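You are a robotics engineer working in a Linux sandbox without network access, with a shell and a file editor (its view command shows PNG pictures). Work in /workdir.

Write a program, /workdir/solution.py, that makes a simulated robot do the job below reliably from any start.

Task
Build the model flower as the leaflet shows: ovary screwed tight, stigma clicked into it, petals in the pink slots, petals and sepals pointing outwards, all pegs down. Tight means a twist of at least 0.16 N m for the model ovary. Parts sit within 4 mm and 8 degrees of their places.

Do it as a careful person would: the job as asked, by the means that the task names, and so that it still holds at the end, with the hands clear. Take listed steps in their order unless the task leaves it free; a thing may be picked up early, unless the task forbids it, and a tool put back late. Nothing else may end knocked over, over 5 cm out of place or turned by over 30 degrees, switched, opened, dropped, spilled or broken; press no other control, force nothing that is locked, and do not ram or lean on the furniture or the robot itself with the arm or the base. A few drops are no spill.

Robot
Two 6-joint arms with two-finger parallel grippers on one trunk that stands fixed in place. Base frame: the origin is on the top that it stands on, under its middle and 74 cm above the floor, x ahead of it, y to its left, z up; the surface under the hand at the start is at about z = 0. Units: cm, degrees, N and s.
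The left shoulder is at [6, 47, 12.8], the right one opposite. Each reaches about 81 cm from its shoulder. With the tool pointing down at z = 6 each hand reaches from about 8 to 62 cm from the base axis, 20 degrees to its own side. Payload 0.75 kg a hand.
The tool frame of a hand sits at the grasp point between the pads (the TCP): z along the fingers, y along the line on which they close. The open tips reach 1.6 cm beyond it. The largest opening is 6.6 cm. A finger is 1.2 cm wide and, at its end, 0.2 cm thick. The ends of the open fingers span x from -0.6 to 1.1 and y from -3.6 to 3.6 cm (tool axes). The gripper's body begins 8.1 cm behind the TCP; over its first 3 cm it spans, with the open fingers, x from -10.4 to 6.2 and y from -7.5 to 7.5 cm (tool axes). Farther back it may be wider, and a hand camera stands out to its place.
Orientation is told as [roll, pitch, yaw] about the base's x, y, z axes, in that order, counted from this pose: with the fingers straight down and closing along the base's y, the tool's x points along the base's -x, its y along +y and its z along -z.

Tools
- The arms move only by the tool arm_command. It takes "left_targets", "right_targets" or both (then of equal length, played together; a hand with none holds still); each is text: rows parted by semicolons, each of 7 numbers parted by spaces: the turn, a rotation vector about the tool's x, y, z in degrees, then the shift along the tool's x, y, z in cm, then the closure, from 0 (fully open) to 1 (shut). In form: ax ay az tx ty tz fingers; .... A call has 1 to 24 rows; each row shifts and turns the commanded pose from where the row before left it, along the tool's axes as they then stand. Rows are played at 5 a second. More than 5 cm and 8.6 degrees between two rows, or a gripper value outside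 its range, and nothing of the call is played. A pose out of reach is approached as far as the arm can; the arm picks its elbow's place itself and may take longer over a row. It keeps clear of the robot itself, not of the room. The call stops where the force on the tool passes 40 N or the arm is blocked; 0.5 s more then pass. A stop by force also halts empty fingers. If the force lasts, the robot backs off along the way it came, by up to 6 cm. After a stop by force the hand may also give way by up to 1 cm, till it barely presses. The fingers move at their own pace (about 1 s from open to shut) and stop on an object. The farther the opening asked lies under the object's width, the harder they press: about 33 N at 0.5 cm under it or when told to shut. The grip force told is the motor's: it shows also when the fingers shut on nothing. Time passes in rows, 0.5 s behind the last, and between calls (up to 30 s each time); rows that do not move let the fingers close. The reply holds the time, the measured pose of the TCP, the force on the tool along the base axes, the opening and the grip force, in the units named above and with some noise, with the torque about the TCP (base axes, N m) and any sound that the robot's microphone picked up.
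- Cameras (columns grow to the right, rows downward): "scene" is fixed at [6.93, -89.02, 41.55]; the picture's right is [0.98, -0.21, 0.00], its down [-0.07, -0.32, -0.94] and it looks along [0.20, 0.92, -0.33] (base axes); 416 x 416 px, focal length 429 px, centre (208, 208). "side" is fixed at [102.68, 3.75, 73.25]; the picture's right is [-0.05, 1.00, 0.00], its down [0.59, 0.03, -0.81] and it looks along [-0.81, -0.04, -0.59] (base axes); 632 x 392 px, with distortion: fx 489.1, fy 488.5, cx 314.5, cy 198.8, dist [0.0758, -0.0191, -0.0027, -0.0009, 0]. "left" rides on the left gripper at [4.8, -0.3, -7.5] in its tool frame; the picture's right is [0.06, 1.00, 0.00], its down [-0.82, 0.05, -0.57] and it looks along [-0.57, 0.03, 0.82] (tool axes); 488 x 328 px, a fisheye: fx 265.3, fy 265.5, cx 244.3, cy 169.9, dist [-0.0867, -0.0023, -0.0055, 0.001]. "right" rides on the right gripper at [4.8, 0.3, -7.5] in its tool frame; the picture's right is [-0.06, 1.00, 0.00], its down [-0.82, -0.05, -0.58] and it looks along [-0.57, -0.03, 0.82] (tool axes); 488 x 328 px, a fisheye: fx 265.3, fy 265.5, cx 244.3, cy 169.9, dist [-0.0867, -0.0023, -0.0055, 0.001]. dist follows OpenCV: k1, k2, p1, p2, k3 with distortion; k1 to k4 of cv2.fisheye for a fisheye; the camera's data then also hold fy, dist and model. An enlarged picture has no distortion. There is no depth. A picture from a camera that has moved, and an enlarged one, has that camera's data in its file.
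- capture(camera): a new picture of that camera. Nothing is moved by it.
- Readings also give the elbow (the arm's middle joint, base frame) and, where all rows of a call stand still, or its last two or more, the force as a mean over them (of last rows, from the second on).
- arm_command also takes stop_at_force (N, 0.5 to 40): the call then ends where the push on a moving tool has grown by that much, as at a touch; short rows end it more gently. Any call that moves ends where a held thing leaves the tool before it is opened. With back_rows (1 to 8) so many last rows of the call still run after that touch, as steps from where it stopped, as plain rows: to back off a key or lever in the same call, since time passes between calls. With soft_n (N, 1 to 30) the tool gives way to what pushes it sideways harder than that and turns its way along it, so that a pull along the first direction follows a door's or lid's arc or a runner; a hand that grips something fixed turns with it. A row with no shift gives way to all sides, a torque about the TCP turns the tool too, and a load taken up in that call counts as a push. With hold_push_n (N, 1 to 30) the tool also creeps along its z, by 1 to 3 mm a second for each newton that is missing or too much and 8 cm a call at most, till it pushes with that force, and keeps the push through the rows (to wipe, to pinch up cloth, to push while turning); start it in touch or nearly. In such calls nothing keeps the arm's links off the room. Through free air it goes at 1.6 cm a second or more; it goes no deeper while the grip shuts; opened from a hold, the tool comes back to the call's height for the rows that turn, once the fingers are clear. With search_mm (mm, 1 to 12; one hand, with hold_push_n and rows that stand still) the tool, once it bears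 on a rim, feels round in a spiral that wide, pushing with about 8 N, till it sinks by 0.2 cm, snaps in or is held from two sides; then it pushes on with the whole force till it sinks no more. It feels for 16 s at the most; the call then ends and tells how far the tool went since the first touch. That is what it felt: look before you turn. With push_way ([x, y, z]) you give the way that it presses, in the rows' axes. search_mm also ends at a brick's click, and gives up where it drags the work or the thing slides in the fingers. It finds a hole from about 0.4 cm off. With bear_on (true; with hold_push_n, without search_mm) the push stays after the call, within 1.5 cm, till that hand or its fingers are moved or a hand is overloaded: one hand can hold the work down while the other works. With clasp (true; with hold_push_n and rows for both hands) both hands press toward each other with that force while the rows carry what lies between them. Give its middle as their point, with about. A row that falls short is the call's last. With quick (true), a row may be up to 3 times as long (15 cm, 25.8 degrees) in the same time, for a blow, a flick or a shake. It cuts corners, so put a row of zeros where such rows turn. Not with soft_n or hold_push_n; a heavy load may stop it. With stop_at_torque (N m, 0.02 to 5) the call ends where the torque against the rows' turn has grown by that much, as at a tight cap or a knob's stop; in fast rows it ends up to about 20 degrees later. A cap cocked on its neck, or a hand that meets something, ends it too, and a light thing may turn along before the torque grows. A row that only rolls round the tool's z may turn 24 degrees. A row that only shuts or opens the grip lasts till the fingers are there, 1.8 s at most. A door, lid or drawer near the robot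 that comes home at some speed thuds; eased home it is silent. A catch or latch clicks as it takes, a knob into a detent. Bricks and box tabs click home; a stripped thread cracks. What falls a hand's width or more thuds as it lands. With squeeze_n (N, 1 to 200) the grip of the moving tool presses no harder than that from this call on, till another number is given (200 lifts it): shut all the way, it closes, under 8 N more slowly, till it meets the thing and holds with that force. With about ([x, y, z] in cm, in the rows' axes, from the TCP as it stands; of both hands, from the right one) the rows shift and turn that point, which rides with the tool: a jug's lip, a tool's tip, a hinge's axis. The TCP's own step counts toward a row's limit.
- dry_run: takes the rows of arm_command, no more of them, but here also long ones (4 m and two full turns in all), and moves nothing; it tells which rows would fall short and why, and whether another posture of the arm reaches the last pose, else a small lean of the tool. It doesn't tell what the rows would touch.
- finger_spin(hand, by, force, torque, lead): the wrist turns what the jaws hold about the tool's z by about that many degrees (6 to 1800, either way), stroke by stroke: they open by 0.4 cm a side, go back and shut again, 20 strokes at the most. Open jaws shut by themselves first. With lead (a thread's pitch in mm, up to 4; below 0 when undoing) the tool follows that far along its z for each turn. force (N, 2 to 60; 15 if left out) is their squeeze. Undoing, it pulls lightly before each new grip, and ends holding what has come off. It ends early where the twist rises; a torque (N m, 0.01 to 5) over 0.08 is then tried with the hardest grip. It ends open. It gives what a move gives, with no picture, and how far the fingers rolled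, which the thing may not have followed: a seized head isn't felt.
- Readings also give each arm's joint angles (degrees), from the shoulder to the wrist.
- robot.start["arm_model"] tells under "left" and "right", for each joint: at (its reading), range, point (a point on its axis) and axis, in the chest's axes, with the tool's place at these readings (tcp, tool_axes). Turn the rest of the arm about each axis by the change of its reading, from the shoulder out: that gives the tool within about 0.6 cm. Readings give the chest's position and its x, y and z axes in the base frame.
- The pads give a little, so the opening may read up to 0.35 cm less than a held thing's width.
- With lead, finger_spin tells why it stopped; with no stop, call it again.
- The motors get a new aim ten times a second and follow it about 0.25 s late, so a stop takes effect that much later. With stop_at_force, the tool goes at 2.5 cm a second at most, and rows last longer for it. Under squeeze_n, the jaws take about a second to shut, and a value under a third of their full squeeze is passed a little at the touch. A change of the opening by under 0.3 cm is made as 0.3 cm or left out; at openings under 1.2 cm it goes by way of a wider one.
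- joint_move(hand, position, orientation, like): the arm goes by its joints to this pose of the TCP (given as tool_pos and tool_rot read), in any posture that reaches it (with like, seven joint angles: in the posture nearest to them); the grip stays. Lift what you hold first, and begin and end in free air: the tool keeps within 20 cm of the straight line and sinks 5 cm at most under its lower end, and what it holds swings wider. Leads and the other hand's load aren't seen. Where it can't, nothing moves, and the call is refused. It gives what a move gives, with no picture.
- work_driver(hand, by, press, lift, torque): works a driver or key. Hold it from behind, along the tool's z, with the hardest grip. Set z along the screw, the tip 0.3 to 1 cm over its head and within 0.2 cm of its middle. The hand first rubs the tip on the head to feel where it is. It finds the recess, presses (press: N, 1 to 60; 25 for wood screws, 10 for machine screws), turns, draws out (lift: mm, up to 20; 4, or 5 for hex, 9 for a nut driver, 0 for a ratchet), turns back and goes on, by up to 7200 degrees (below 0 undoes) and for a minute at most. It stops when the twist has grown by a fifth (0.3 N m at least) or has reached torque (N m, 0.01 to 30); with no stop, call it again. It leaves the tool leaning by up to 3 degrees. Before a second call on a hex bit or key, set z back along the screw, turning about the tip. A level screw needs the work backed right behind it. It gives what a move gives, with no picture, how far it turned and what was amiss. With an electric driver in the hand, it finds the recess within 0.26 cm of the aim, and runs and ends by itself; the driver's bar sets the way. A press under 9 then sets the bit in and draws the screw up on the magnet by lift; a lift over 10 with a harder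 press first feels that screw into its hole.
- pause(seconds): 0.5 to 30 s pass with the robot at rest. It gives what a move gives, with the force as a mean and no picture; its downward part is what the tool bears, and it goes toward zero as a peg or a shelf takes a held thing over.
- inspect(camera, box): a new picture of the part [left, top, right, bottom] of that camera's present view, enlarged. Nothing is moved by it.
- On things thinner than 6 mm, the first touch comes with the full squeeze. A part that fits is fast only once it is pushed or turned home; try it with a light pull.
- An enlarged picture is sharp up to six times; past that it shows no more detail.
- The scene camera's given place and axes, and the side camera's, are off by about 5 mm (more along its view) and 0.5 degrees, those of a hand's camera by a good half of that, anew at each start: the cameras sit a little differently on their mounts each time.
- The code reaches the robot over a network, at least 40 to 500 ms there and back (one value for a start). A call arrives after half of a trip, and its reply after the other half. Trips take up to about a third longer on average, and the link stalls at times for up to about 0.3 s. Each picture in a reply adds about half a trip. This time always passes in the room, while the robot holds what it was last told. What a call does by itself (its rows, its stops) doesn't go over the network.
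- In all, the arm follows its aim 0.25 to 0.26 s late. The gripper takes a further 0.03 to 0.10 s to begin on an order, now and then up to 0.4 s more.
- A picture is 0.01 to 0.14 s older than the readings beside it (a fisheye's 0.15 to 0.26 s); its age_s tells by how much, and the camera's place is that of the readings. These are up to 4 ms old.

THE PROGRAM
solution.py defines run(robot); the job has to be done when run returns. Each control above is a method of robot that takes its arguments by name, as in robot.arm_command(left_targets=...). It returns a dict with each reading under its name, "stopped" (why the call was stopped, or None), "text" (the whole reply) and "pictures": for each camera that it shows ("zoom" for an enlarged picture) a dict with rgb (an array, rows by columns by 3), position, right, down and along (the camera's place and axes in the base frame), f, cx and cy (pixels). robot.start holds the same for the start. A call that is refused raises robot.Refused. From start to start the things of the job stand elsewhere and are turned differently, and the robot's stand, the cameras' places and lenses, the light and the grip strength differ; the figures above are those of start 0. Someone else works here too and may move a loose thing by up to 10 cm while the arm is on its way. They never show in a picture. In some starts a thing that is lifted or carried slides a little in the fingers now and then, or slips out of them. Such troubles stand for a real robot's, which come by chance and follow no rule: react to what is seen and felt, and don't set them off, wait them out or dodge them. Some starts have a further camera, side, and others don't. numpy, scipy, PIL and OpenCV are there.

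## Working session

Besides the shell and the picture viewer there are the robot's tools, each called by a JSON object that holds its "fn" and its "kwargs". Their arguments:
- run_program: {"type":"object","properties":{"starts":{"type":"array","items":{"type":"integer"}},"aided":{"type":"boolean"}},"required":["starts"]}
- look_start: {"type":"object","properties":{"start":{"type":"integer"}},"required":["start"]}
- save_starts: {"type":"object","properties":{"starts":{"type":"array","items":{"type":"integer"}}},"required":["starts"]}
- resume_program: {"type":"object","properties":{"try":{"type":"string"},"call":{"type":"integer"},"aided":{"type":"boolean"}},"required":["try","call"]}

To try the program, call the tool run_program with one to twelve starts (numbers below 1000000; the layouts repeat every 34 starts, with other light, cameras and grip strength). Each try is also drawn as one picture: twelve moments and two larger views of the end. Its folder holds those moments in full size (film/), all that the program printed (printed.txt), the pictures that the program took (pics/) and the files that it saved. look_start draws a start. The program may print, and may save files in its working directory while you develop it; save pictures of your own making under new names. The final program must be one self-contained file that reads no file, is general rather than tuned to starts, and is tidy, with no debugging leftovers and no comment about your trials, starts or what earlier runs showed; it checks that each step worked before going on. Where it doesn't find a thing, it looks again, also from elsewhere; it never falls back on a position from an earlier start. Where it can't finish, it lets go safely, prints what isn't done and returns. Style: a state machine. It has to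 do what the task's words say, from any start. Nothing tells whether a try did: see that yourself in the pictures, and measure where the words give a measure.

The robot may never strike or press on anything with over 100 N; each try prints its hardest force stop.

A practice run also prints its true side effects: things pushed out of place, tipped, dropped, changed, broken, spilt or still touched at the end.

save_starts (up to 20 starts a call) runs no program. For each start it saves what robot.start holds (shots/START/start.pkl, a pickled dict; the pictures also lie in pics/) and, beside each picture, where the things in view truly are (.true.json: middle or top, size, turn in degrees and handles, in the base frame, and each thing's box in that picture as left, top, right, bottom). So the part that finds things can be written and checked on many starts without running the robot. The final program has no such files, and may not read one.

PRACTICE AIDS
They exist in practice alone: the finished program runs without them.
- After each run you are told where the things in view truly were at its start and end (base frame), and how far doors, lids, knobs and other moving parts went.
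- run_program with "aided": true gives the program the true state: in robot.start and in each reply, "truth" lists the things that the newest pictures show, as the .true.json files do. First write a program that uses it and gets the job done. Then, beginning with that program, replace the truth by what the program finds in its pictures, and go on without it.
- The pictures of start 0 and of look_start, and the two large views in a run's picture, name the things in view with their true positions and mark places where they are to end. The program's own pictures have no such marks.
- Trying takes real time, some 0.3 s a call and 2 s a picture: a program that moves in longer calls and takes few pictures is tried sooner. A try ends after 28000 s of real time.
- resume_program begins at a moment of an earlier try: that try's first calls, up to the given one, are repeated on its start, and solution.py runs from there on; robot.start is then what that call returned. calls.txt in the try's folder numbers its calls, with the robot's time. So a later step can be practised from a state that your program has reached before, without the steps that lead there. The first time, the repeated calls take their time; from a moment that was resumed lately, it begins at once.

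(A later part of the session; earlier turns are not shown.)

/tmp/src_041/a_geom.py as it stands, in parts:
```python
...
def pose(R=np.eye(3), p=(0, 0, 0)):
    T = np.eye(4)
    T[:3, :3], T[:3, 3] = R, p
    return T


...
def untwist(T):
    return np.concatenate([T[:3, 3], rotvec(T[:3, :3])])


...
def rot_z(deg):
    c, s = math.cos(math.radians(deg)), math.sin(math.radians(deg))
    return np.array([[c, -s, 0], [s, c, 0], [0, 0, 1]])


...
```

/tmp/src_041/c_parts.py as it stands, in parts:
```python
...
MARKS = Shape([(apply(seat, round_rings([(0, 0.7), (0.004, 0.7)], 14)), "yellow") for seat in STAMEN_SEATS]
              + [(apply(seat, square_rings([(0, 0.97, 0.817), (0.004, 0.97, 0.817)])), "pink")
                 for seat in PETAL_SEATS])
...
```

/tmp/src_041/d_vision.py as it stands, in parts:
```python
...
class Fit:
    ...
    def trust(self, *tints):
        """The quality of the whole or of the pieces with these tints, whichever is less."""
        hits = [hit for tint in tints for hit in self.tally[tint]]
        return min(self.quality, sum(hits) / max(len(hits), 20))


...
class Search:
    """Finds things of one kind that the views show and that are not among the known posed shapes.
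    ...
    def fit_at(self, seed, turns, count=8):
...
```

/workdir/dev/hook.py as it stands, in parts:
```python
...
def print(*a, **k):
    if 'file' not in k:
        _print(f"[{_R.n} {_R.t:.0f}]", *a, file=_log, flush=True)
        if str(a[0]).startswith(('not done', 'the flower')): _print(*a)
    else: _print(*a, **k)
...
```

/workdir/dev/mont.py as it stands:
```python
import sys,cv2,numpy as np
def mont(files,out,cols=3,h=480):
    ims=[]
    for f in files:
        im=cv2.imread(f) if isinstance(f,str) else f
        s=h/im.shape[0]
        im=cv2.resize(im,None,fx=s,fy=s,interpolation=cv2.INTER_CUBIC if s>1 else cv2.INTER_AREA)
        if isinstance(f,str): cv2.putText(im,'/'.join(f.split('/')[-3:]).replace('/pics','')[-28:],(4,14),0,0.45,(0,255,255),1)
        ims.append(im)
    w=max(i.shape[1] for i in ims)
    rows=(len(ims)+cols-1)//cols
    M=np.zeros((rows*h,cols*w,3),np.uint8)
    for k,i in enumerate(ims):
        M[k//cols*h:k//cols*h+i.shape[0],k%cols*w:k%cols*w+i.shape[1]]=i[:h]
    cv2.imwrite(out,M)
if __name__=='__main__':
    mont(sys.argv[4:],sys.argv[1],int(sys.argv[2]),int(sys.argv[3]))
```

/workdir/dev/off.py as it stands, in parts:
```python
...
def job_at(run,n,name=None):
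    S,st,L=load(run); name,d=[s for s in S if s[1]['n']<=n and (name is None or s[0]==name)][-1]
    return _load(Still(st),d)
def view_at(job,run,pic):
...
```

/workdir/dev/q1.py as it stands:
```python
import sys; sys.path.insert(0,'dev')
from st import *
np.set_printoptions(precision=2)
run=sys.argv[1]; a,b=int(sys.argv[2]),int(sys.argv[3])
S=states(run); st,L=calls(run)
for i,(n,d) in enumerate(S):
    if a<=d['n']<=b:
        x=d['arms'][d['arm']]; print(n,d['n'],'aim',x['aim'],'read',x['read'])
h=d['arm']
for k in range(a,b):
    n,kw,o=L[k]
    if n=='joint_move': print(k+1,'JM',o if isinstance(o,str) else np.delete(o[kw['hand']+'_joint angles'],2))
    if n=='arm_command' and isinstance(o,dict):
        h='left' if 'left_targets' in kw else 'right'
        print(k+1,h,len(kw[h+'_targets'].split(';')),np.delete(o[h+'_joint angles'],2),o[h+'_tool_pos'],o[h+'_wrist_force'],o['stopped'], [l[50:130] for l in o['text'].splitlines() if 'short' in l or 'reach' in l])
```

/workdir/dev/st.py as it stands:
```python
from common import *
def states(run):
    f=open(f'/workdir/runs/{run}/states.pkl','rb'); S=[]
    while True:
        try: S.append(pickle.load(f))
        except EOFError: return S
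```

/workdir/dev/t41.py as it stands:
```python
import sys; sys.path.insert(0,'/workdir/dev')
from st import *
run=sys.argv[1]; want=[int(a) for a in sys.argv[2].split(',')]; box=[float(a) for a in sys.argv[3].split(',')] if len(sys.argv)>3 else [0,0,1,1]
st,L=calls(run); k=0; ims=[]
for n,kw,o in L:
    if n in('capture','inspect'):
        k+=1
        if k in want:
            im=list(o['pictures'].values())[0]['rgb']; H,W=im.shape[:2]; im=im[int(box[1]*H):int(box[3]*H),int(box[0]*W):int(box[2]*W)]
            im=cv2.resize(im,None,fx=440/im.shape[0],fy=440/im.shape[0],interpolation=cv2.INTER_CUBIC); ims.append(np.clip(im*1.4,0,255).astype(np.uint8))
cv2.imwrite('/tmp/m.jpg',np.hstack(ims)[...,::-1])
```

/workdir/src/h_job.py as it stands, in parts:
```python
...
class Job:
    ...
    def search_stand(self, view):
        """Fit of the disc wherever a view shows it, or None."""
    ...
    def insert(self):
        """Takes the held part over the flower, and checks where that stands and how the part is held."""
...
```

```bash
cd /workdir; grep HAND /tmp/t81.txt; python3 dev/q1.py 040_start185 64 78 | cut -c1-220;  python3 dev/q1.py 041_start219 64 80 | cut -c1-220; ls shots/3/pics
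```

```text
039_start149 90 screw left HAND -0.4 at [ 1.4 -1.7 34.6] pt [ -3.8  -4.  -25. ] step 3/58
040_start174 74 insert left HAND -0.0 at [ 1.7  2.  48.5] pt [ -3.8  -4.  -25. ] step 35/67
040_start185 88 screw right HAND -0.6 at [ 1.5  1.3 33.4] pt [ -3.8   4.  -25. ] step 3/31
040_start185 403 insert left HAND 0.2 at [24.   8.3 14.5] pt [ 1.5  7.5 -8.1] step 4/52
040_start201 78 insert left HAND -0.2 at [ 1.8  1.6 48.5] pt [ -3.8  -4.  -25. ] step 35/67
040_start201 357 fetch right HAND -0.0 at [ 0.9 -2.4 24.1] pt [-11.5  -3.7 -15.5] step 19/55
041_start213 378 insert right HAND -0.6 at [ 1.8 -0.8 31.2] pt [-11.5   3.7 -15.5] step 29/67
041_start220 394 fetch right HAND -0.1 at [ 2.2  1.1 34.6] pt [ -3.8   0.8 -25. ] step 0/43
041_start235 77 insert left HAND -1.2 at [ 1.1  0.8 52.3] pt [ -3.8  -4.  -25. ] step 40/73
042_start241 500 lay_down right HAND 0.4 at [ 0.4  3.  41.3] pt [ -3.8  -4.  -25. ] step 0/22
042_start241 504 lay_down right HAND 0.0 at [-0.6  2.5 35.3] pt [  3.8  -4.  -23.2] step 3/43
choose 65 aim [ 72.18  10.15 102.88  -1.63  65.19  66.7 ] read [ 71.92  11.63 103.93  -1.99  65.08  66.88]
fetch 65 aim [ 72.18  10.15 102.88  -1.63  65.19  66.7 ] read [ 71.92  11.63 103.93  -1.99  65.08  66.88]
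carry 74 aim [ 90.8   52.77  42.4  -39.9   86.9   96.55] read [ 90.73  55.33  42.7  -39.72  87.09  96.55]
insert 75 aim [ 90.8   52.77  42.4  -39.9   86.9   96.55] read [ 90.73  55.33  42.7  -39.72  87.09  96.55]
align 77 aim [ 82.06  26.82  75.32 -47.    88.2  -69.91] read [ 82.22  28.84  75.36 -46.49  88.19 -69.94]
65 left 6 [ 71.9  11.6 103.9  -1.9  65.1  66.9] [18.6, 10.39, 8.07] [0.8, 0.6, -3.5] None []
66 left 9 [  9.6 -33.3 111.9  -0.3 101.9   6.9] [23.54, 44.16, 27.1] [1.2, -1.6, 1.1] None []
67 right 13 [ 94.3  52.1  45.9 -37.6  86.2  96.6] [13.92, 9.92, 6.52] [0.0, 3.1, 1.5] None []
69 right 1 [ 94.3  52.2  45.9 -37.6  86.4  96.6] [13.93, 9.83, 6.47] [0.1, -5.8, 0.7] None []
70 right 5 [ 91.8  55.8  44.  -39.4  86.   98.6] [16.83, 9.88, 4.26] [0.1, -6.9, 0.9] None []
71 right 1 [ 92.   55.8  44.1 -39.2  85.7  98.7] [16.67, 9.91, 4.1] [0.5, 7.9, -0.4] None []
72 right 5 [ 90.8  56.7  45.5 -39.9  83.6  99.3] [17.97, 9.8, 2.63] [0.0, -0.5, 2.7] None []
73 right 1 [ 90.8  56.9  45.3 -40.1  83.9  99.6] [18.08, 9.72, 2.55] [-1.7, -0.7, 3.4] None []
74 right 6 [ 90.7  55.4  42.5 -39.7  87.2  96.5] [18.0, 9.8, 5.43] [0.7, -0.7, -2.3] None []
76 right 18 [ 82.3  28.9  75.3 -46.5  88.2 -69.9] [26.55, -3.36, 15.36] [0.9, 7.8, -0.3] None []
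78 right 4 [ 82.3  29.8  75.5 -46.8  88.4 -70.5] [26.6, -3.45, 14.63] [0.4, 0.3, 1.2] None []
choose 65 aim [ 72.2    9.95 103.54  -1.54  64.29  71.01] read [ 71.99  11.51 104.14  -1.58  64.17  70.97]
fetch 65 aim [ 72.2    9.95 103.54  -1.54  64.29  71.01] read [ 71.99  11.51 104.14  -1.58  64.17  70.97]
carry 76 aim [ 91.39  48.15  52.02 -41.28  80.7   96.52] read [ 91.43  50.74  52.39 -41.06  81.07  96.63]
insert 77 aim [ 91.39  48.15  52.02 -41.28  80.7   96.52] read [ 91.43  50.74  52.39 -41.06  81.07  96.63]
align 79 aim [ 79.8   34.77  60.15 -42.12 101.77 -67.5 ] read [ 80.    36.72  60.07 -41.66 101.78 -67.37]
65 left 6 [ 72.   11.5 104.2  -1.5  64.2  70.9] [18.51, 10.15, 8.05] [0.9, -2.0, -1.0] None []
66 left 9 [  9.4 -33.4 112.2  -0.3 101.8   7.1] [23.46, 44.19, 27.0] [1.8, -0.4, 2.1] None []
67 right 13 [ 94.3  52.9  44.3 -37.7  87.3  96. ] [13.94, 9.99, 6.59] [0.8, 1.3, 0.9] None []
69 right 1 [ 94.3  52.9  44.4 -37.8  87.1  96.3] [13.98, 10.0, 6.54] [0.3, 1.7, 1.6] None []
70 right 5 [ 93.1  51.6  53.4 -41.7  80.4  99.5] [16.06, 9.24, 3.93] [-0.1, 7.8, -1.1] None []
71 right 5 [ 91.7  52.3  54.  -42.2  78.3  99.8] [17.43, 9.36, 2.93] [0.0, 1.7, 1.9] None []
72 right 1 [ 91.5  52.3  53.2 -41.1  78.9  99. ] [17.43, 9.35, 3.12] [0.5, 0.5, 0.1] None []
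73 right 1 [ 91.5  52.4  53.3 -41.7  78.6  99.6] [17.59, 9.44, 3.13] [-0.7, 0.1, 1.3] None []
74 right 1 [ 91.5  52.5  54.5 -41.7  78.   99.7] [17.54, 9.11, 2.36] [-0.2, 6.6, -0.1] None []
75 right 1 [ 91.5  52.5  54.6 -41.7  77.9  99.4] [17.54, 9.12, 2.36] [-0.6, 7.9, 1.3] None []
76 right 6 [ 91.4  50.8  52.2 -41.   81.2  96.5] [17.56, 9.18, 5.16] [-0.1, -0.4, -3.4] None []
78 right 16 [ 80.   36.8  60.  -41.7 101.8 -67.4] [26.91, -3.22, 15.71] [1.9, 7.0, -0.5] None []
80 right 4 [ 80.2  38.1  59.8 -43.  102.9 -68.1] [27.0, -3.39, 15.08] [-1.9, -6.8, -0.7] None []
000_left.json
000_left.png
000_left.true.json
000_right.json
000_right.png
000_right.true.json
000_scene.json
000_scene.png
000_scene.true.json
000_side.json
000_side.png
000_side.true.json
```

```bash
cd /workdir; python3 dev/mont.py /tmp/m.jpg 2 520 start0/pics/000_scene.png start0/pics/000_side.png runs/042_start241/film/08_745s.png runs/042_start241/film/07_571s.png; cat shots/3/pics/000_scene.json; cat dev/t65.py
```

```text
{"position": [-54.63, 69.7, 53.88], "right": [-0.6608, -0.7506, 0.0], "down": [-0.2497, 0.2198, -0.943], "along": [0.7078, -0.6232, -0.3327], "f": 333.0, "cx": 208.0, "cy": 208.0, "age_s": 0.108}import sys, glob, os; sys.path.insert(0,'dev')
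from st import *
np.set_printoptions(precision=1,suppress=True)
for run in sorted(sum([glob.glob(f'runs/{r}_start*') for r in sys.argv[2:]],[])):
    run=os.path.basename(run); S=states(run); st,L=calls(run); marks=[(d['n'],n,d) for n,d in S]
    worst={}
    for k,(n,kw,o) in enumerate(L):
        if n!='arm_command' or not isinstance(o,dict): continue
        h='left' if 'left_targets' in kw else 'right'; f=np.array(o[h+'_wrist_force'])
        i=max(i for i,m in enumerate(marks) if m[0]<=k); name=marks[i][1]
        if name=='press': continue
        if np.linalg.norm(f)>float(sys.argv[1]):
            if i not in worst or np.linalg.norm(f)>np.linalg.norm(worst[i][2]): worst[i]=(k+1,name,f,o[h+'_tool_pos'],marks[i][2]['plan'] and marks[i][2]['plan'][0][0],h,np.delete(o[h+'_joint angles'],2)[2])
    for w in worst.values(): print(run[4:],*w)
```

View /tmp/m.jpg

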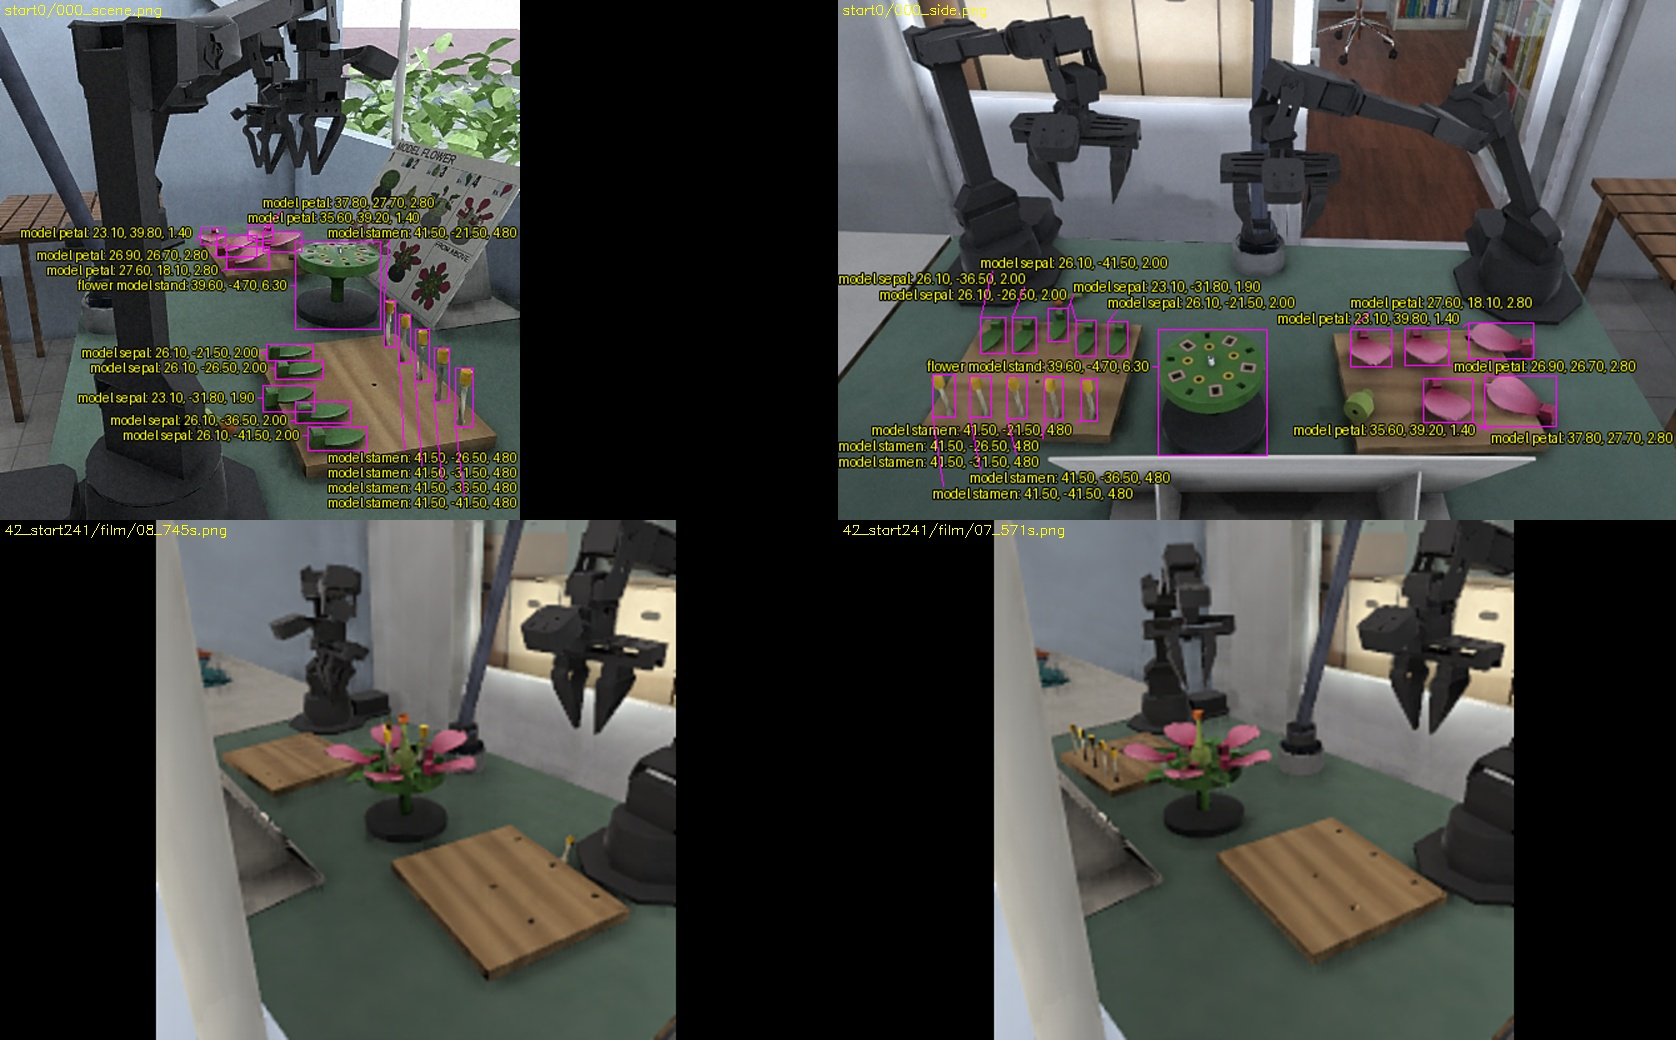

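```bash
cd /workdir; cat src/d_vision.py
```

```text
# ---------------------------------------------------------------- pictures

def step(x, width):
    return 0.5 + 0.5 * np.tanh(x / width)


# The usual colour of each surface, with the camera's exposure and colour cast taken out.
PALETTE = {"mat": (79, 97, 89), "green": (80, 118, 73), "leaf": (72, 107, 63), "lime": (120, 135, 73),
           "pink": (195, 122, 152), "orange": (185, 103, 57), "yellow": (182, 150, 52), "cream": (132, 125, 106),
           "wood": (130, 106, 79), "paper": (120, 120, 117)}
FINGER_COLOUR = (37, 38.5, 40)
# How well a colour suits each tint, from the logs of its red (u) and blue (v) over its green (light).
TINTS = {
    "green": lambda u, v, light: step(-0.48 - 0.6 * u - v, 0.06) * step(-0.17 + 0.2 * v - u, 0.03),
    "leaf": lambda u, v, light: step(-0.48 - 0.6 * u - v, 0.06) * step(-0.02 + 0.1 * v - u, 0.04),
    "lime": lambda u, v, light: step(-0.36 - v, 0.06) * step(u + 0.18 - 0.2 * v, 0.03) * step(0.02 - u, 0.04),
    "pink": lambda u, v, light: step(u - 0.17, 0.05) * step(v + 0.12 - 0.15 * u, 0.04),
    "orange": lambda u, v, light: step(u - 0.45, 0.05) * step(-0.38 - v, 0.06),
    "yellow": lambda u, v, light: step(-0.68 - v, 0.08) * step(u + 0.02, 0.04) * step(0.48 - u, 0.05),
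    "cream": lambda u, v, light: step(u + 0.08, 0.03) * step(0.14 - u, 0.03) * step(v + 0.28, 0.05),
    "wood": lambda u, v, light: step(u - 0.08, 0.04) * step(0.48 - u, 0.05) * step(-0.15 - v, 0.04)
    * step(v + 0.65, 0.06),
    "paper": lambda u, v, light: step(u + 0.11, 0.02) * step(0.1 - u, 0.03) * step(v + 0.14, 0.03)
    * step(light - 62, 6),
}


def chroma(rgb):
    logs = np.log(rgb + 6)
    return logs[..., 0] - logs[..., 1], logs[..., 2] - logs[..., 1]


def median_colour(colours):
    light = colours.mean(1, keepdims=True)
    return np.median(colours / light, axis=0) * np.median(light)


def burnt_tints(colours, ceiling):
    """How well colours that have some of their channels at the camera's ceiling suit each tint."""
    logs, sound, misfits = np.log(np.clip(colours, 10, ceiling)), colours < ceiling, {}
    for name, usual in PALETTE.items():
        shade = (((logs - np.log(usual)) * sound).sum(1) + 1e-3) / (sound.sum(1) + 1e-3)
        expected = np.minimum(np.log(usual) + np.minimum(shade, 0.38)[:, None], np.log(ceiling))
        misfits[name] = ((expected - logs) ** 2).sum(1)
    least = np.min([*misfits.values()], axis=0)
    return {name: np.exp((least - misfit) / 0.007) for name, misfit in misfits.items()}


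def lens_matrix(picture):
    return np.array([[picture["f"], 0, picture["cx"] - 0.5], [0, picture["fy"], picture["cy"] - 0.5], [0, 0, 1]])


def straightened(picture, f=340, width=900, height=560):
    """A fisheye picture as a pinhole camera would have taken it."""
    pinhole = dict(f=f, fy=f, cx=width / 2, cy=height / 2)
    maps = cv2.fisheye.initUndistortRectifyMap(lens_matrix(picture), np.array(picture["dist"]), np.eye(3),
                                               lens_matrix(pinhole), (width, height), cv2.CV_32FC1)
    return dict(pinhole, rgb=cv2.remap(picture["rgb"], *maps, cv2.INTER_CUBIC))


def sample(image, px):
    return cv2.remap(image, np.ascontiguousarray(px, np.float32), None, cv2.INTER_LINEAR)


class View:
    """A pinhole picture, the place of its camera, that camera's gain for each colour, and the fingers in its way."""

    def __init__(self, picture, place, gains, blockers=()):
        self.f, self.middle = picture["f"], np.array([picture["cx"], picture["cy"]]) - 0.5
        self.place, self.blockers = place, list(blockers)
        self.image = cv2.GaussianBlur((picture["rgb"] / gains).astype(np.float32), (0, 0), 0.9)
        self.size = np.array(self.image.shape[1::-1])
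        self.burnt = (self.image >= 249 / gains).any(2)
        self.masks, self.burnt_masks = {}, burnt_tints(self.image[self.burnt], 249 / gains)

    def tint(self, name):
        if name not in self.masks:
            self.masks[name] = TINTS[name](*chroma(self.image), self.image[..., 1]).astype(np.float32)
            self.masks[name][self.burnt] = self.burnt_masks[name]
        return self.masks[name]

    def evidence(self, name):
        """From -1 to 1 for each pixel; less for a burnt-out one that may as well be of the mat or a board."""
        values = 2 * self.tint(name) - 1
        rivals = np.max([self.burnt_masks[other] for other in ("mat", "wood") if other != name], axis=0)
        values[self.burnt] = np.maximum(-1, values[self.burnt] - 0.7 * rivals)
        return values * (~self.silhouette(self.blockers, 4) & (self.image.sum(2) > 10))

    def cover(self, shape, T):
        """How much of a shape's tints the picture shows where that shape would be."""
        return np.max([self.evidence(name) for name in set(shape.tints)], axis=0)[self.silhouette([(shape, T)])].sum()

    def gains(self):
        """How much brighter than usual each colour is: roughly by the fingers, then by the mat."""
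        fingers = self.image[self.silhouette(self.blockers) & (self.image.sum(2) > 15)]
        rough = median_colour(fingers / FINGER_COLOUR)
        px = self.project(grid(np.arange(4, 46, 0.7), np.arange(-52, 52, 0.7), [0]).reshape(-1, 3))
        cols, rows = px[self.inside(px)].astype(int).T
        colours = self.image[rows, cols][~(self.silhouette(self.blockers, 10) | self.burnt)[rows, cols]]
        casts = np.column_stack(chroma(colours / rough)) - chroma(np.array(PALETTE["mat"]))
        mat = colours[np.linalg.norm(casts, axis=1) < 0.1]
        return median_colour(mat / PALETTE["mat"]) if len(mat) > 100 else rough

    def pixels(self, local):
        return self.middle + self.f * local[..., :2] / np.maximum(local[..., 2:], 0.3)

    def project(self, pts):
        return self.pixels(apply(inv(self.place), pts))

    def scale(self, point):
        """Pixels to a centimetre at this point."""
        return self.f / max(3.0, apply(inv(self.place), point)[2])

    def inside(self, px, margin=2):
        return ((px >= margin) & (px < self.size - 1 - margin)).all(-1)

    def triangles(self, things):
        """Pixels and depths of the corners of the faces that the posed shapes turn to the camera."""
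        found = [np.zeros((0, 3, 3))]
        for shape, T in things:
            local = inv(self.place) @ T
            corners = apply(local, shape.vertices)[shape.faces[shape.facing(inv(local)[:3, 3])]]
            found.append(corners[corners[..., 2].min(1) > 0.3])
        corners = np.vstack(found)
        return self.pixels(corners), corners[..., 2]

    def silhouette(self, things, grow=0):
        mask = np.zeros(self.image.shape[:2], np.uint8)
        for corners in np.round(self.triangles(things)[0] * 8).astype(np.int32):
            cv2.fillConvexPoly(mask, corners, 1, shift=3)
        return cv2.dilate(mask, np.ones((2 * grow + 1, 2 * grow + 1), np.uint8)) > 0


def nearest_face(px, corners, depths):
    """Depth of the nearest of the triangles at each pixel, or a large number."""
    close = ((corners.max(1) > px.min(0, initial=1e9)) & (corners.min(1) < px.max(0, initial=-1e9))).all(1)
    a, b, c = corners[close].transpose(1, 0, 2)
    depths = depths[close]
    area = (b - a)[:, 0] * (c - a)[:, 1] - (b - a)[:, 1] * (c - a)[:, 0]
    area = np.where(np.abs(area) < 1e-6, 1e-6, area)
    dx, dy = px[:, :1] - a[:, 0], px[:, 1:] - a[:, 1]
    s = (dx * (c - a)[:, 1] - dy * (c - a)[:, 0]) / area
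    t = (dy * (b - a)[:, 0] - dx * (b - a)[:, 1]) / area
    near = (1 - s - t) / depths[:, 0] + s / depths[:, 1] + t / depths[:, 2]
    return 1 / np.where((s >= 0) & (t >= 0) & (s + t <= 1), near, 1e-3).max(1, initial=1e-3)


class Outline:
    """Points on the visible edges of a shape, with their outward directions in the picture."""

    def __init__(self, view, shape, T, hiding, count=160, creases=False):
        local = inv(view.place) @ T
        px = view.pixels(apply(local, shape.vertices))
        front = shape.facing(inv(local)[:3, 3])[shape.edge_faces]
        rim = front[:, 0] != front[:, 1]
        chosen = np.flatnonzero(rim | (creases & shape.crease & front.all(1)))
        if not len(chosen):
            chosen = np.arange(len(shape.edges))
        a, b = shape.edges[chosen].T
        lengths = np.minimum(np.linalg.norm(px[b] - px[a], axis=1), 600) + 1e-6
        ends = np.cumsum(lengths)
        at = (np.arange(count) + 0.5) * ends[-1] / count
        k = np.searchsorted(ends, at)
        part, edge, a, b = 1 - (ends[k] - at) / lengths[k], chosen[k], a[k], b[k]
        points = shape.vertices[a] + part[:, None] * (shape.vertices[b] - shape.vertices[a])
        seen = apply(local, points)
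        spots = view.pixels(seen)
        normals = unit(px[b] - px[a])[:, ::-1] * [1, -1]
        apex = px[shape.edge_apex[edge, np.where(front[edge, 0], 0, 1)]]
        normals *= np.where(((apex - px[a]) * normals).sum(1) > 0, -1, 1)[:, None]
        behind = nearest_face(spots + normals * np.where(rim[edge], 1.5, 0)[:, None], *view.triangles([(shape, T)]))
        outer = behind > 500
        keep = outer | (behind > seen[:, 2] + np.where(rim[edge], 0.25, -0.03))
        self.whole = outer.sum()
        keep &= view.inside(spots, 4) & (seen[:, 2] > 2)
        margin = normals * (1.5 + 0.06 * view.f / np.maximum(seen[:, 2:], 2))
        for side in (margin, -margin):
            keep[keep] = nearest_face((spots + side)[keep], *hiding) > seen[keep, 2] - 0.3
        self.points, self.spots, self.normals, self.outer = points[keep], spots[keep], normals[keep], outer[keep]
        self.tints = np.array(shape.tints)[shape.edge_loft[edge[keep]]]


def find_edges(view, spots, normals, tints, reach, outer, lenience=0.0):
    """Offset along each normal to the likeliest border of the tint, and how clear that border is (0 to 1)."""
    half = int(reach) + 4
    along = np.arange(-half, half + 1)
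    lines = spots[:, None] + along[None, :, None] * normals[:, None]
    colours = sample(view.image, lines)
    own = np.zeros(lines.shape[:2], np.float32)
    for name in set(tints):
        own[tints == name] = sample(view.tint(name), lines[tints == name])
    slope = np.linalg.norm(colours[:, 2:] - colours[:, :-2], axis=2)
    contrast = slope / (colours[:, 1:-1].mean(2) + 25)
    here, before, after = slope[:, 3:-3], slope[:, 2:-4], slope[:, 4:-2]
    inner, outside = np.maximum(own[:, 1:-7], own[:, 2:-6]), np.minimum(own[:, 7:-1], own[:, 6:-2])
    apart = np.where(outer[:, None], 1 - 0.6 * outside, 0.6)
    clear = np.tanh(np.maximum(contrast[:, 3:-3] - 0.025, 0) / 0.13) * np.maximum(inner, lenience) * apart
    clear *= (here >= before) & (here > after)
    best = (clear * np.exp(-0.5 * (along[4:-4] / max(reach * 0.75, 1.5)) ** 2)).argmax(1)
    rows = np.arange(len(spots))
    bend = np.minimum(before - 2 * here + after, -1e-3)[rows, best]
    return along[4:-4][best] + np.clip(0.5 * (before - after)[rows, best] / bend, -0.5, 0.5), clear[rows, best]


def edge_jacobian(view, T, points, normals):
    """Change of each point's pixel along its normal with a small twist of the thing, in the thing's axes."""
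    local = inv(view.place) @ T
    seen = apply(local, points)
    grad = np.column_stack([normals, -(normals * seen[:, :2]).sum(1) / seen[:, 2]]) * (view.f / seen[:, 2:])
    grad = grad @ local[:3, :3]
    return np.hstack([grad, np.cross(points, grad) * math.pi / 180])


class Fit:
    """The pose of a rigid group of shapes that best suits the edges in some views.

    reach: how far off the guess may be, in cm. doubt: the guess's spread along and about the axes of the pivot.
    others: posed shapes that may hide this one. riders: the like, but carried by it and posed in its axes.
    play: how far the views may disagree with each other, in cm.
    lenience: how much an edge counts where sheen or shade hides the tint.
    The result has the share of the outline that is visible (seen) and the share of that on edges (quality).
    Its merit also counts the edges within the outline, which tell a part from its mirror image.
    """

    def __init__(self, shapes, guess, views, reach, doubt=(1, 1, 1, 20, 20, 20), others=(), riders=(), play=0.0,
                 pivot=np.eye(4), lenience=0.0):
        self.shapes, self.views, self.pose, self.riders, self.pivot = shapes, views, guess, riders, pivot
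        self.lenience = lenience
        self.hiding = [view.triangles([*others, *view.blockers]) for view in views]
        self.slips = np.zeros((len(views), 2))
        prior = np.diag(1 / np.concatenate([doubt, np.full(self.slips.size, play + 1e-4)]) ** 2)
        for stage in (reach, *np.geomspace(reach, 0.04, 8)):
            H, g = self.measure(stage)
            state = np.concatenate([untwist(inv(guess @ pivot) @ self.pose @ pivot), self.slips.ravel()])
            change = np.linalg.solve(H + prior, g - prior @ state)
            self.pose = self.pose @ pivot @ twist(change[:6]) @ inv(pivot)
            self.slips += change[6:].reshape(-1, 2)
        self.measure(0.04)

    def measure(self, reach):
        """Normal equations from the edges within reach of the outline."""
        size = 6 + self.slips.size
        H, g, hits, visible, whole = np.zeros((size, size)), np.zeros(size), np.zeros(2), np.zeros(2), 0
        self.tally = collections.defaultdict(list)
        riders = [(shape, self.pose @ T) for shape, T in self.riders]
        hiding = [[np.vstack(pair) for pair in zip(fixed, view.triangles(riders))]
                  for fixed, view in zip(self.hiding, self.views)]
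        for (i, view), shape in itertools.product(enumerate(self.views), self.shapes):
            scale = view.scale(apply(self.pose, shape.centre))
            pixels = max(2.0, reach * scale)
            outline = Outline(view, shape, self.pose, hiding[i], creases=reach < 0.15)
            whole += outline.whole
            if len(outline.spots) < 4:
                continue
            spots = outline.spots + self.slips[i] * scale
            offsets, clear = find_edges(view, spots, outline.normals, outline.tints, pixels, outline.outer,
                                        self.lenience)
            J = np.zeros((len(spots), size))
            J[:, :6] = edge_jacobian(view, self.pose @ self.pivot, apply(inv(self.pivot), outline.points),
                                     outline.normals)
            J[:, 6 + 2 * i:8 + 2 * i] = outline.normals * scale
            weights = 0.4 * clear / (max(0.7, pixels / 3) ** 2 + offsets ** 2)
            H += J.T @ (J * weights[:, None])
            g += J.T @ (weights * offsets)
            on_edge = (clear > 0.08) & (np.abs(offsets) < 1 + 0.02 * scale)
            hits += np.bincount(outline.outer, on_edge, 2)
            visible += np.bincount(outline.outer, minlength=2)
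            for tint, hit in zip(outline.tints[outline.outer], on_edge[outline.outer]):
                self.tally[tint].append(hit)
        detail, self.quality = hits / np.maximum(visible, 20)
        self.merit, self.seen = self.quality + 0.4 * detail, visible[1] / max(whole, 1)
        return H, g

    def trust(self, *tints):
        """The quality of the whole or of the pieces with these tints, whichever is less."""
        hits = [hit for tint in tints for hit in self.tally[tint]]
        return min(self.quality, sum(hits) / max(len(hits), 20))


class Looks:
    """What a kind of thing looks like, and the ways in which it usually lies.

    tints: the first is the one to look for. ups: directions of the thing that may point up.
    grain: the step of the search in cm. level: the thing stands level at a known height, and may carry riders.
    """

    def __init__(self, shapes, tints, ups, yaws, grain, level=False, riders=()):
        self.shapes, self.grain, self.level, self.riders, self.patches = shapes, grain, level, riders, {}
        pieces = [*((shape, np.eye(4)) for shape in shapes), *riders]
        for tint in tints:
            points, normals = [], []
            for shape, T in pieces:
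                if tint in shape.tints:
                    spots, faces = shape.surface(150 // len(tints) * (3 if level and shape in shapes else 1), tint)
                    kept = shape.normals[faces, 2] > (0.8 if level else -2)
                    points.append(apply(T, spots[kept]))
                    normals.append(shape.normals[faces[kept]] @ T[:3, :3].T)
            self.patches[tint] = np.vstack(points), np.vstack(normals)
        points = self.patches[tints[0]][0]
        self.anchor = points.mean(0)
        self.size = np.linalg.norm(points - self.anchor, axis=1).mean()
        self.usual = self.turns(ups, yaws)

    @staticmethod
    def turns(ups, yaws):
        return np.array([rot_z(yaw) @ frame(up, EX + 0.01 * EY)[:3, :3].T for up in ups for yaw in yaws])


class Search:
    """Finds things of one kind that the views show and that are not among the known posed shapes.

    oddness: gives for a pose how much less its fit is to be trusted.
    """

    def __init__(self, looks, views, known, oddness=lambda T: 0):
        self.looks, self.views, self.known, self.oddness = looks, views, list(known), oddness
        self.evidence = [{tint: view.evidence(tint) for tint in looks.patches} for view in views]
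        backdrops = (BOARD,) if "leaf" in looks.patches else (BOARD, DISC, FOOT)
        self.explain([(shape, T) for shape, T in known if shape not in backdrops])

    def explain(self, things):
        for view, maps in zip(self.views, self.evidence):
            covered = view.silhouette(things, 2)
            for values in maps.values():
                values[covered] = 0

    def finds(self, space, turns, tries=12):
        """Yields a fit for each find; space is a grid of the points where the thing may be."""
        space = space.reshape(len(space), -1, 3)
        spots = [view.project(space) for view in self.views]
        untried = np.ones(space.shape[:2], np.float32)
        for _ in range(tries):
            votes = 0
            for view, maps, px in zip(self.views, self.evidence, spots):
                blur = min(0.3 * self.looks.size, 0.6) * view.scale(space.mean((0, 1)))
                vote = sample(cv2.GaussianBlur(next(iter(maps.values())), (0, 0), blur), px)
                votes = votes + np.minimum(vote, 1.5 * vote)
            votes *= untried
            if votes.max() < min(1.0, 0.3 * len(self.views)):
                return
            likely = space[votes > 0.35 * votes.max()]
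            seed = peak = space[np.unravel_index(votes.argmax(), votes.shape)]
            for _ in range(6):
                seed = likely[np.linalg.norm(likely - seed, axis=1) < 1.5 * self.looks.size].mean(0)
            fit = self.fit_at(seed, turns)
            untried[np.linalg.norm(space - peak, axis=2) < 0.7 * self.looks.size] = 0
            if fit.quality > (0.62 if self.looks.level else 0.55):
                things = [(shape, fit.pose) for shape in self.looks.shapes]
                self.known += things
                self.explain(things)
                yield fit

    def guesses(self, seed, turns):
        """Poses near the seed that cover most of the thing's tints, the best first."""
        looks = self.looks
        steps = np.arange(-4, 5) * looks.grain
        offsets = grid(steps, steps, [0] if looks.level else steps).reshape(-1, 3)
        places = seed + offsets[np.linalg.norm(offsets, axis=1) < 4.3 * looks.grain]
        scores = np.zeros((len(turns), len(places)))
        for view, maps in zip(self.views, self.evidence):
            centres = view.project(places).astype(np.float32)[:, None]
            toward = unit(view.place[:3, 3] - seed)
            for tint, (points, normals) in looks.patches.items():
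                values = cv2.GaussianBlur(maps[tint], (0, 0), 0.3 * looks.grain * view.scale(seed))
                for k, R in enumerate(turns):
                    areas = normals @ (toward @ R)
                    spots = view.project(seed + (points - looks.anchor)[areas > 0] @ R.T) - view.project(seed)
                    scores[k] += sample(values, centres + spots.astype(np.float32)) @ areas[areas > 0]
        return [pose(turns[k], places[scores[k].argmax()] - turns[k] @ looks.anchor)
                for k in np.argsort(-scores.max(1))]

    def fit_at(self, seed, turns, count=8):
        views = [view for view in self.views if view.inside(view.project(seed), 8)]
        doubt = (2, 2, 1, 4, 4, 10) if self.looks.level else (1, 1, 1, 20, 20, 20)
        fits, starts = [], []
        for guess in self.guesses(seed, turns):
            if all(gap(guess, other)[1] > 22 for other in starts):
                starts.append(guess)
                fits.append(Fit(self.looks.shapes, guess, views, 1.5 * self.looks.grain, doubt, self.known,
                                self.looks.riders, 0.25 if len(views) > 1 else 0))
                if len(fits) == count or self.looks.level and fits[-1].quality > 0.9:
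                    break
        return max(fits, key=lambda fit: fit.merit - self.oddness(fit.pose))


def find_leaflet(views):
    """Pose of the middle of the leaflet's foot, where mat and paper meet; None if it is not seen."""
    corner, cell = np.array([30, -50, 0]), 0.25
    ground = corner + cell * grid(np.arange(180), np.arange(400), [0])[:, :, 0]
    paper = sum(sample(view.evidence("paper") * ~view.silhouette(view.blockers, 8), view.project(ground))
                for view in views)
    places = grid(np.arange(42, 62, 0.5), np.arange(-18, 19, 1.5), [0]).reshape(-1, 3)
    probes = grid([0.6, -0.6], np.arange(-20, 21, 2), [0]).reshape(2, -1, 3)
    options = []
    for yaw in range(-20, 21, 2):
        beyond, before = (sample(np.clip(paper, -1, 1), ((places[:, None] + row - corner) / cell)[..., 1::-1])
                          for row in probes @ rot_z(yaw).T)
        scores = (beyond - before).mean(1)
        options.append((scores.max(), pose(rot_z(yaw), places[scores.argmax()])))
    score, foot = max(options, key=lambda option: option[0])
    return Fit([LEAFLET], foot, views, 2.5, (1, 2, 0.05, 0.1, 0.1, 3), play=0.25).pose if score > 0.8 else None
```

```bash
cd /workdir; python3 dev/t41.py 042_start241 162,163,164,165,166,167
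```

```text
(no output)
```

View /tmp/m.jpg

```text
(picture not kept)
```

```bash
cd /workdir; cat > dev/t82.py <<'E'
import sys; sys.path.insert(0,'/workdir/dev')
from off import *
import common
np.set_printoptions(precision=2,suppress=True,linewidth=200)
run='042_start241'
j=job_at(run,728,'inspect'); sc=j.scene
print(untwist(sc.stand))
G=Search.fit_at.__globals__
old=Search.fit_at
def fa(s,seed,turns,count=8):
    f=old(s,seed,turns,count); print('   seed',seed,'->',untwist(f.pose),f'q {f.quality:.2f} t {f.trust(*MARKS.tints):.2f} seen {f.seen:.2f}'); return f
Search.fit_at=fa
ims=[]
for pic in (162,163,164,165,166,167):
    v=view_at(j,run,pic); print(pic); f=j.search_stand(v); print(f and untwist(f.pose))
    T=pose(rot_z(-135+126-72*2+0),[27.5,11.3,11.2])
E
python3 dev/t82.py; grep -n "MARKS\|^DISC\|^FOOT" src/c_parts.py
```

```text
[31.5   6.13 11.16 -0.31 -0.29  4.55]
162
   seed [31.64 14.   11.2 ] -> [ 32.29  14.39  11.28   0.01  -0.47 -38.36] q 0.13 t 0.13 seen 0.27
   seed [32.27 11.77 11.2 ] -> [32.64 13.91 11.26  0.95  2.06 39.54] q 0.08 t 0.06 seen 0.30
   seed [26.55  6.24 11.2 ] -> [ 26.79   4.18  11.42  -1.18  -0.48 -22.97] q 0.13 t 0.07 seen 0.37
   seed [24.4  8.6 11.2] -> [ 22.     7.86  10.92   0.52  -0.88 -34.93] q 0.16 t 0.16 seen 0.28
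None
163
   seed [36.71 10.57 11.2 ] -> [ 36.02  10.36  11.55  -0.33   0.12 -35.63] q 0.15 t 0.15 seen 0.24
   seed [29.2  3.5 11.2] -> [ 27.98   4.38  11.43  -0.3   -1.   -22.64] q 0.16 t 0.16 seen 0.26
   seed [28.   6.  11.2] -> [28.04  7.1  10.6   0.58  0.56 30.3 ] q 0.23 t 0.23 seen 0.18
None
164
   seed [27.33  5.38 11.2 ] -> [25.36  7.06 10.95  0.21  0.31 27.55] q 0.06 t 0.06 seen 0.28
   seed [29.5   4.07 11.2 ] -> [30.18  6.56 10.66 -0.42  1.32  4.87] q 0.09 t 0.09 seen 0.35
   seed [30.5 17.5 11.2] -> [30.15 19.04 11.11  0.07  0.11  8.71] q 0.16 t 0.16 seen 0.11
   seed [36.11 10.56 11.2 ] -> [35.12 10.31 11.07 -0.73 -0.67 34.63] q 0.17 t 0.17 seen 0.32
None
165
   seed [32.38 14.07 11.2 ] -> [31.1  12.76 12.   -1.26 -0.04 -4.87] q 0.06 t 0.03 seen 0.34
   seed [22.63 15.95 11.2 ] -> [21.16 16.88 11.31 -0.44  0.16 27.69] q 0.07 t 0.07 seen 0.36
   seed [33.21  8.92 11.2 ] -> [ 31.4    8.85  10.87   1.52   0.83 -30.98] q 0.09 t 0.04 seen 0.36
   seed [20.  18.5 11.2] -> [ 19.74  16.8   11.11   0.3    0.18 -31.22] q 0.06 t 0.06 seen 0.35
None
166
   seed [35.54 10.77 11.2 ] -> [33.56  9.66 11.33 -0.43  0.48  2.92] q 0.10 t 0.10 seen 0.26
   seed [28.87  3.93 11.2 ] -> [29.28  6.6  10.93 -0.2   0.1  19.93] q 0.19 t 0.19 seen 0.14
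   seed [31.43 19.71 11.2 ] -> [30.21 18.24 11.18 -0.03  0.02 27.1 ] q 0.06 t 0.04 seen 0.21
   seed [21.29  7.   11.2 ] -> [23.5   9.66 10.97  0.1   0.   32.82] q 0.32 t 0.32 seen 0.10
None
167
   seed [24.7   5.74 11.2 ] -> [23.52  6.71 11.1   0.85 -0.15 -4.09] q 0.14 t 0.14 seen 0.26
   seed [29.36  3.73 11.2 ] -> [30.38  3.59 11.43 -0.18 -0.84  1.66] q 0.12 t 0.12 seen 0.33
   seed [37.2 10.6 11.2] -> [36.86 10.1  11.31  0.4  -1.48 28.27] q 0.11 t 0.11 seen 0.30
   seed [19.    6.25 11.2 ] -> [17.37  7.89 11.18  0.03  0.02  3.77] q 0.04 t 0.04 seen 0.17
None
27:DISC_LEVEL = 11.2
33:MARKS = Shape([(apply(seat, round_rings([(0, 0.7), (0.004, 0.7)], 14)), "yellow") for seat in STAMEN_SEATS]
36:DISC = Shape([(round_rings([(-2, 7.1), (0, 7.1)], 48), "green")])
37:FOOT = Shape([(round_rings([(-DISC_LEVEL, 7.5), (-9, 7.5), (-9, 1.2), (-2, 1.2)], 24), "green")])
```

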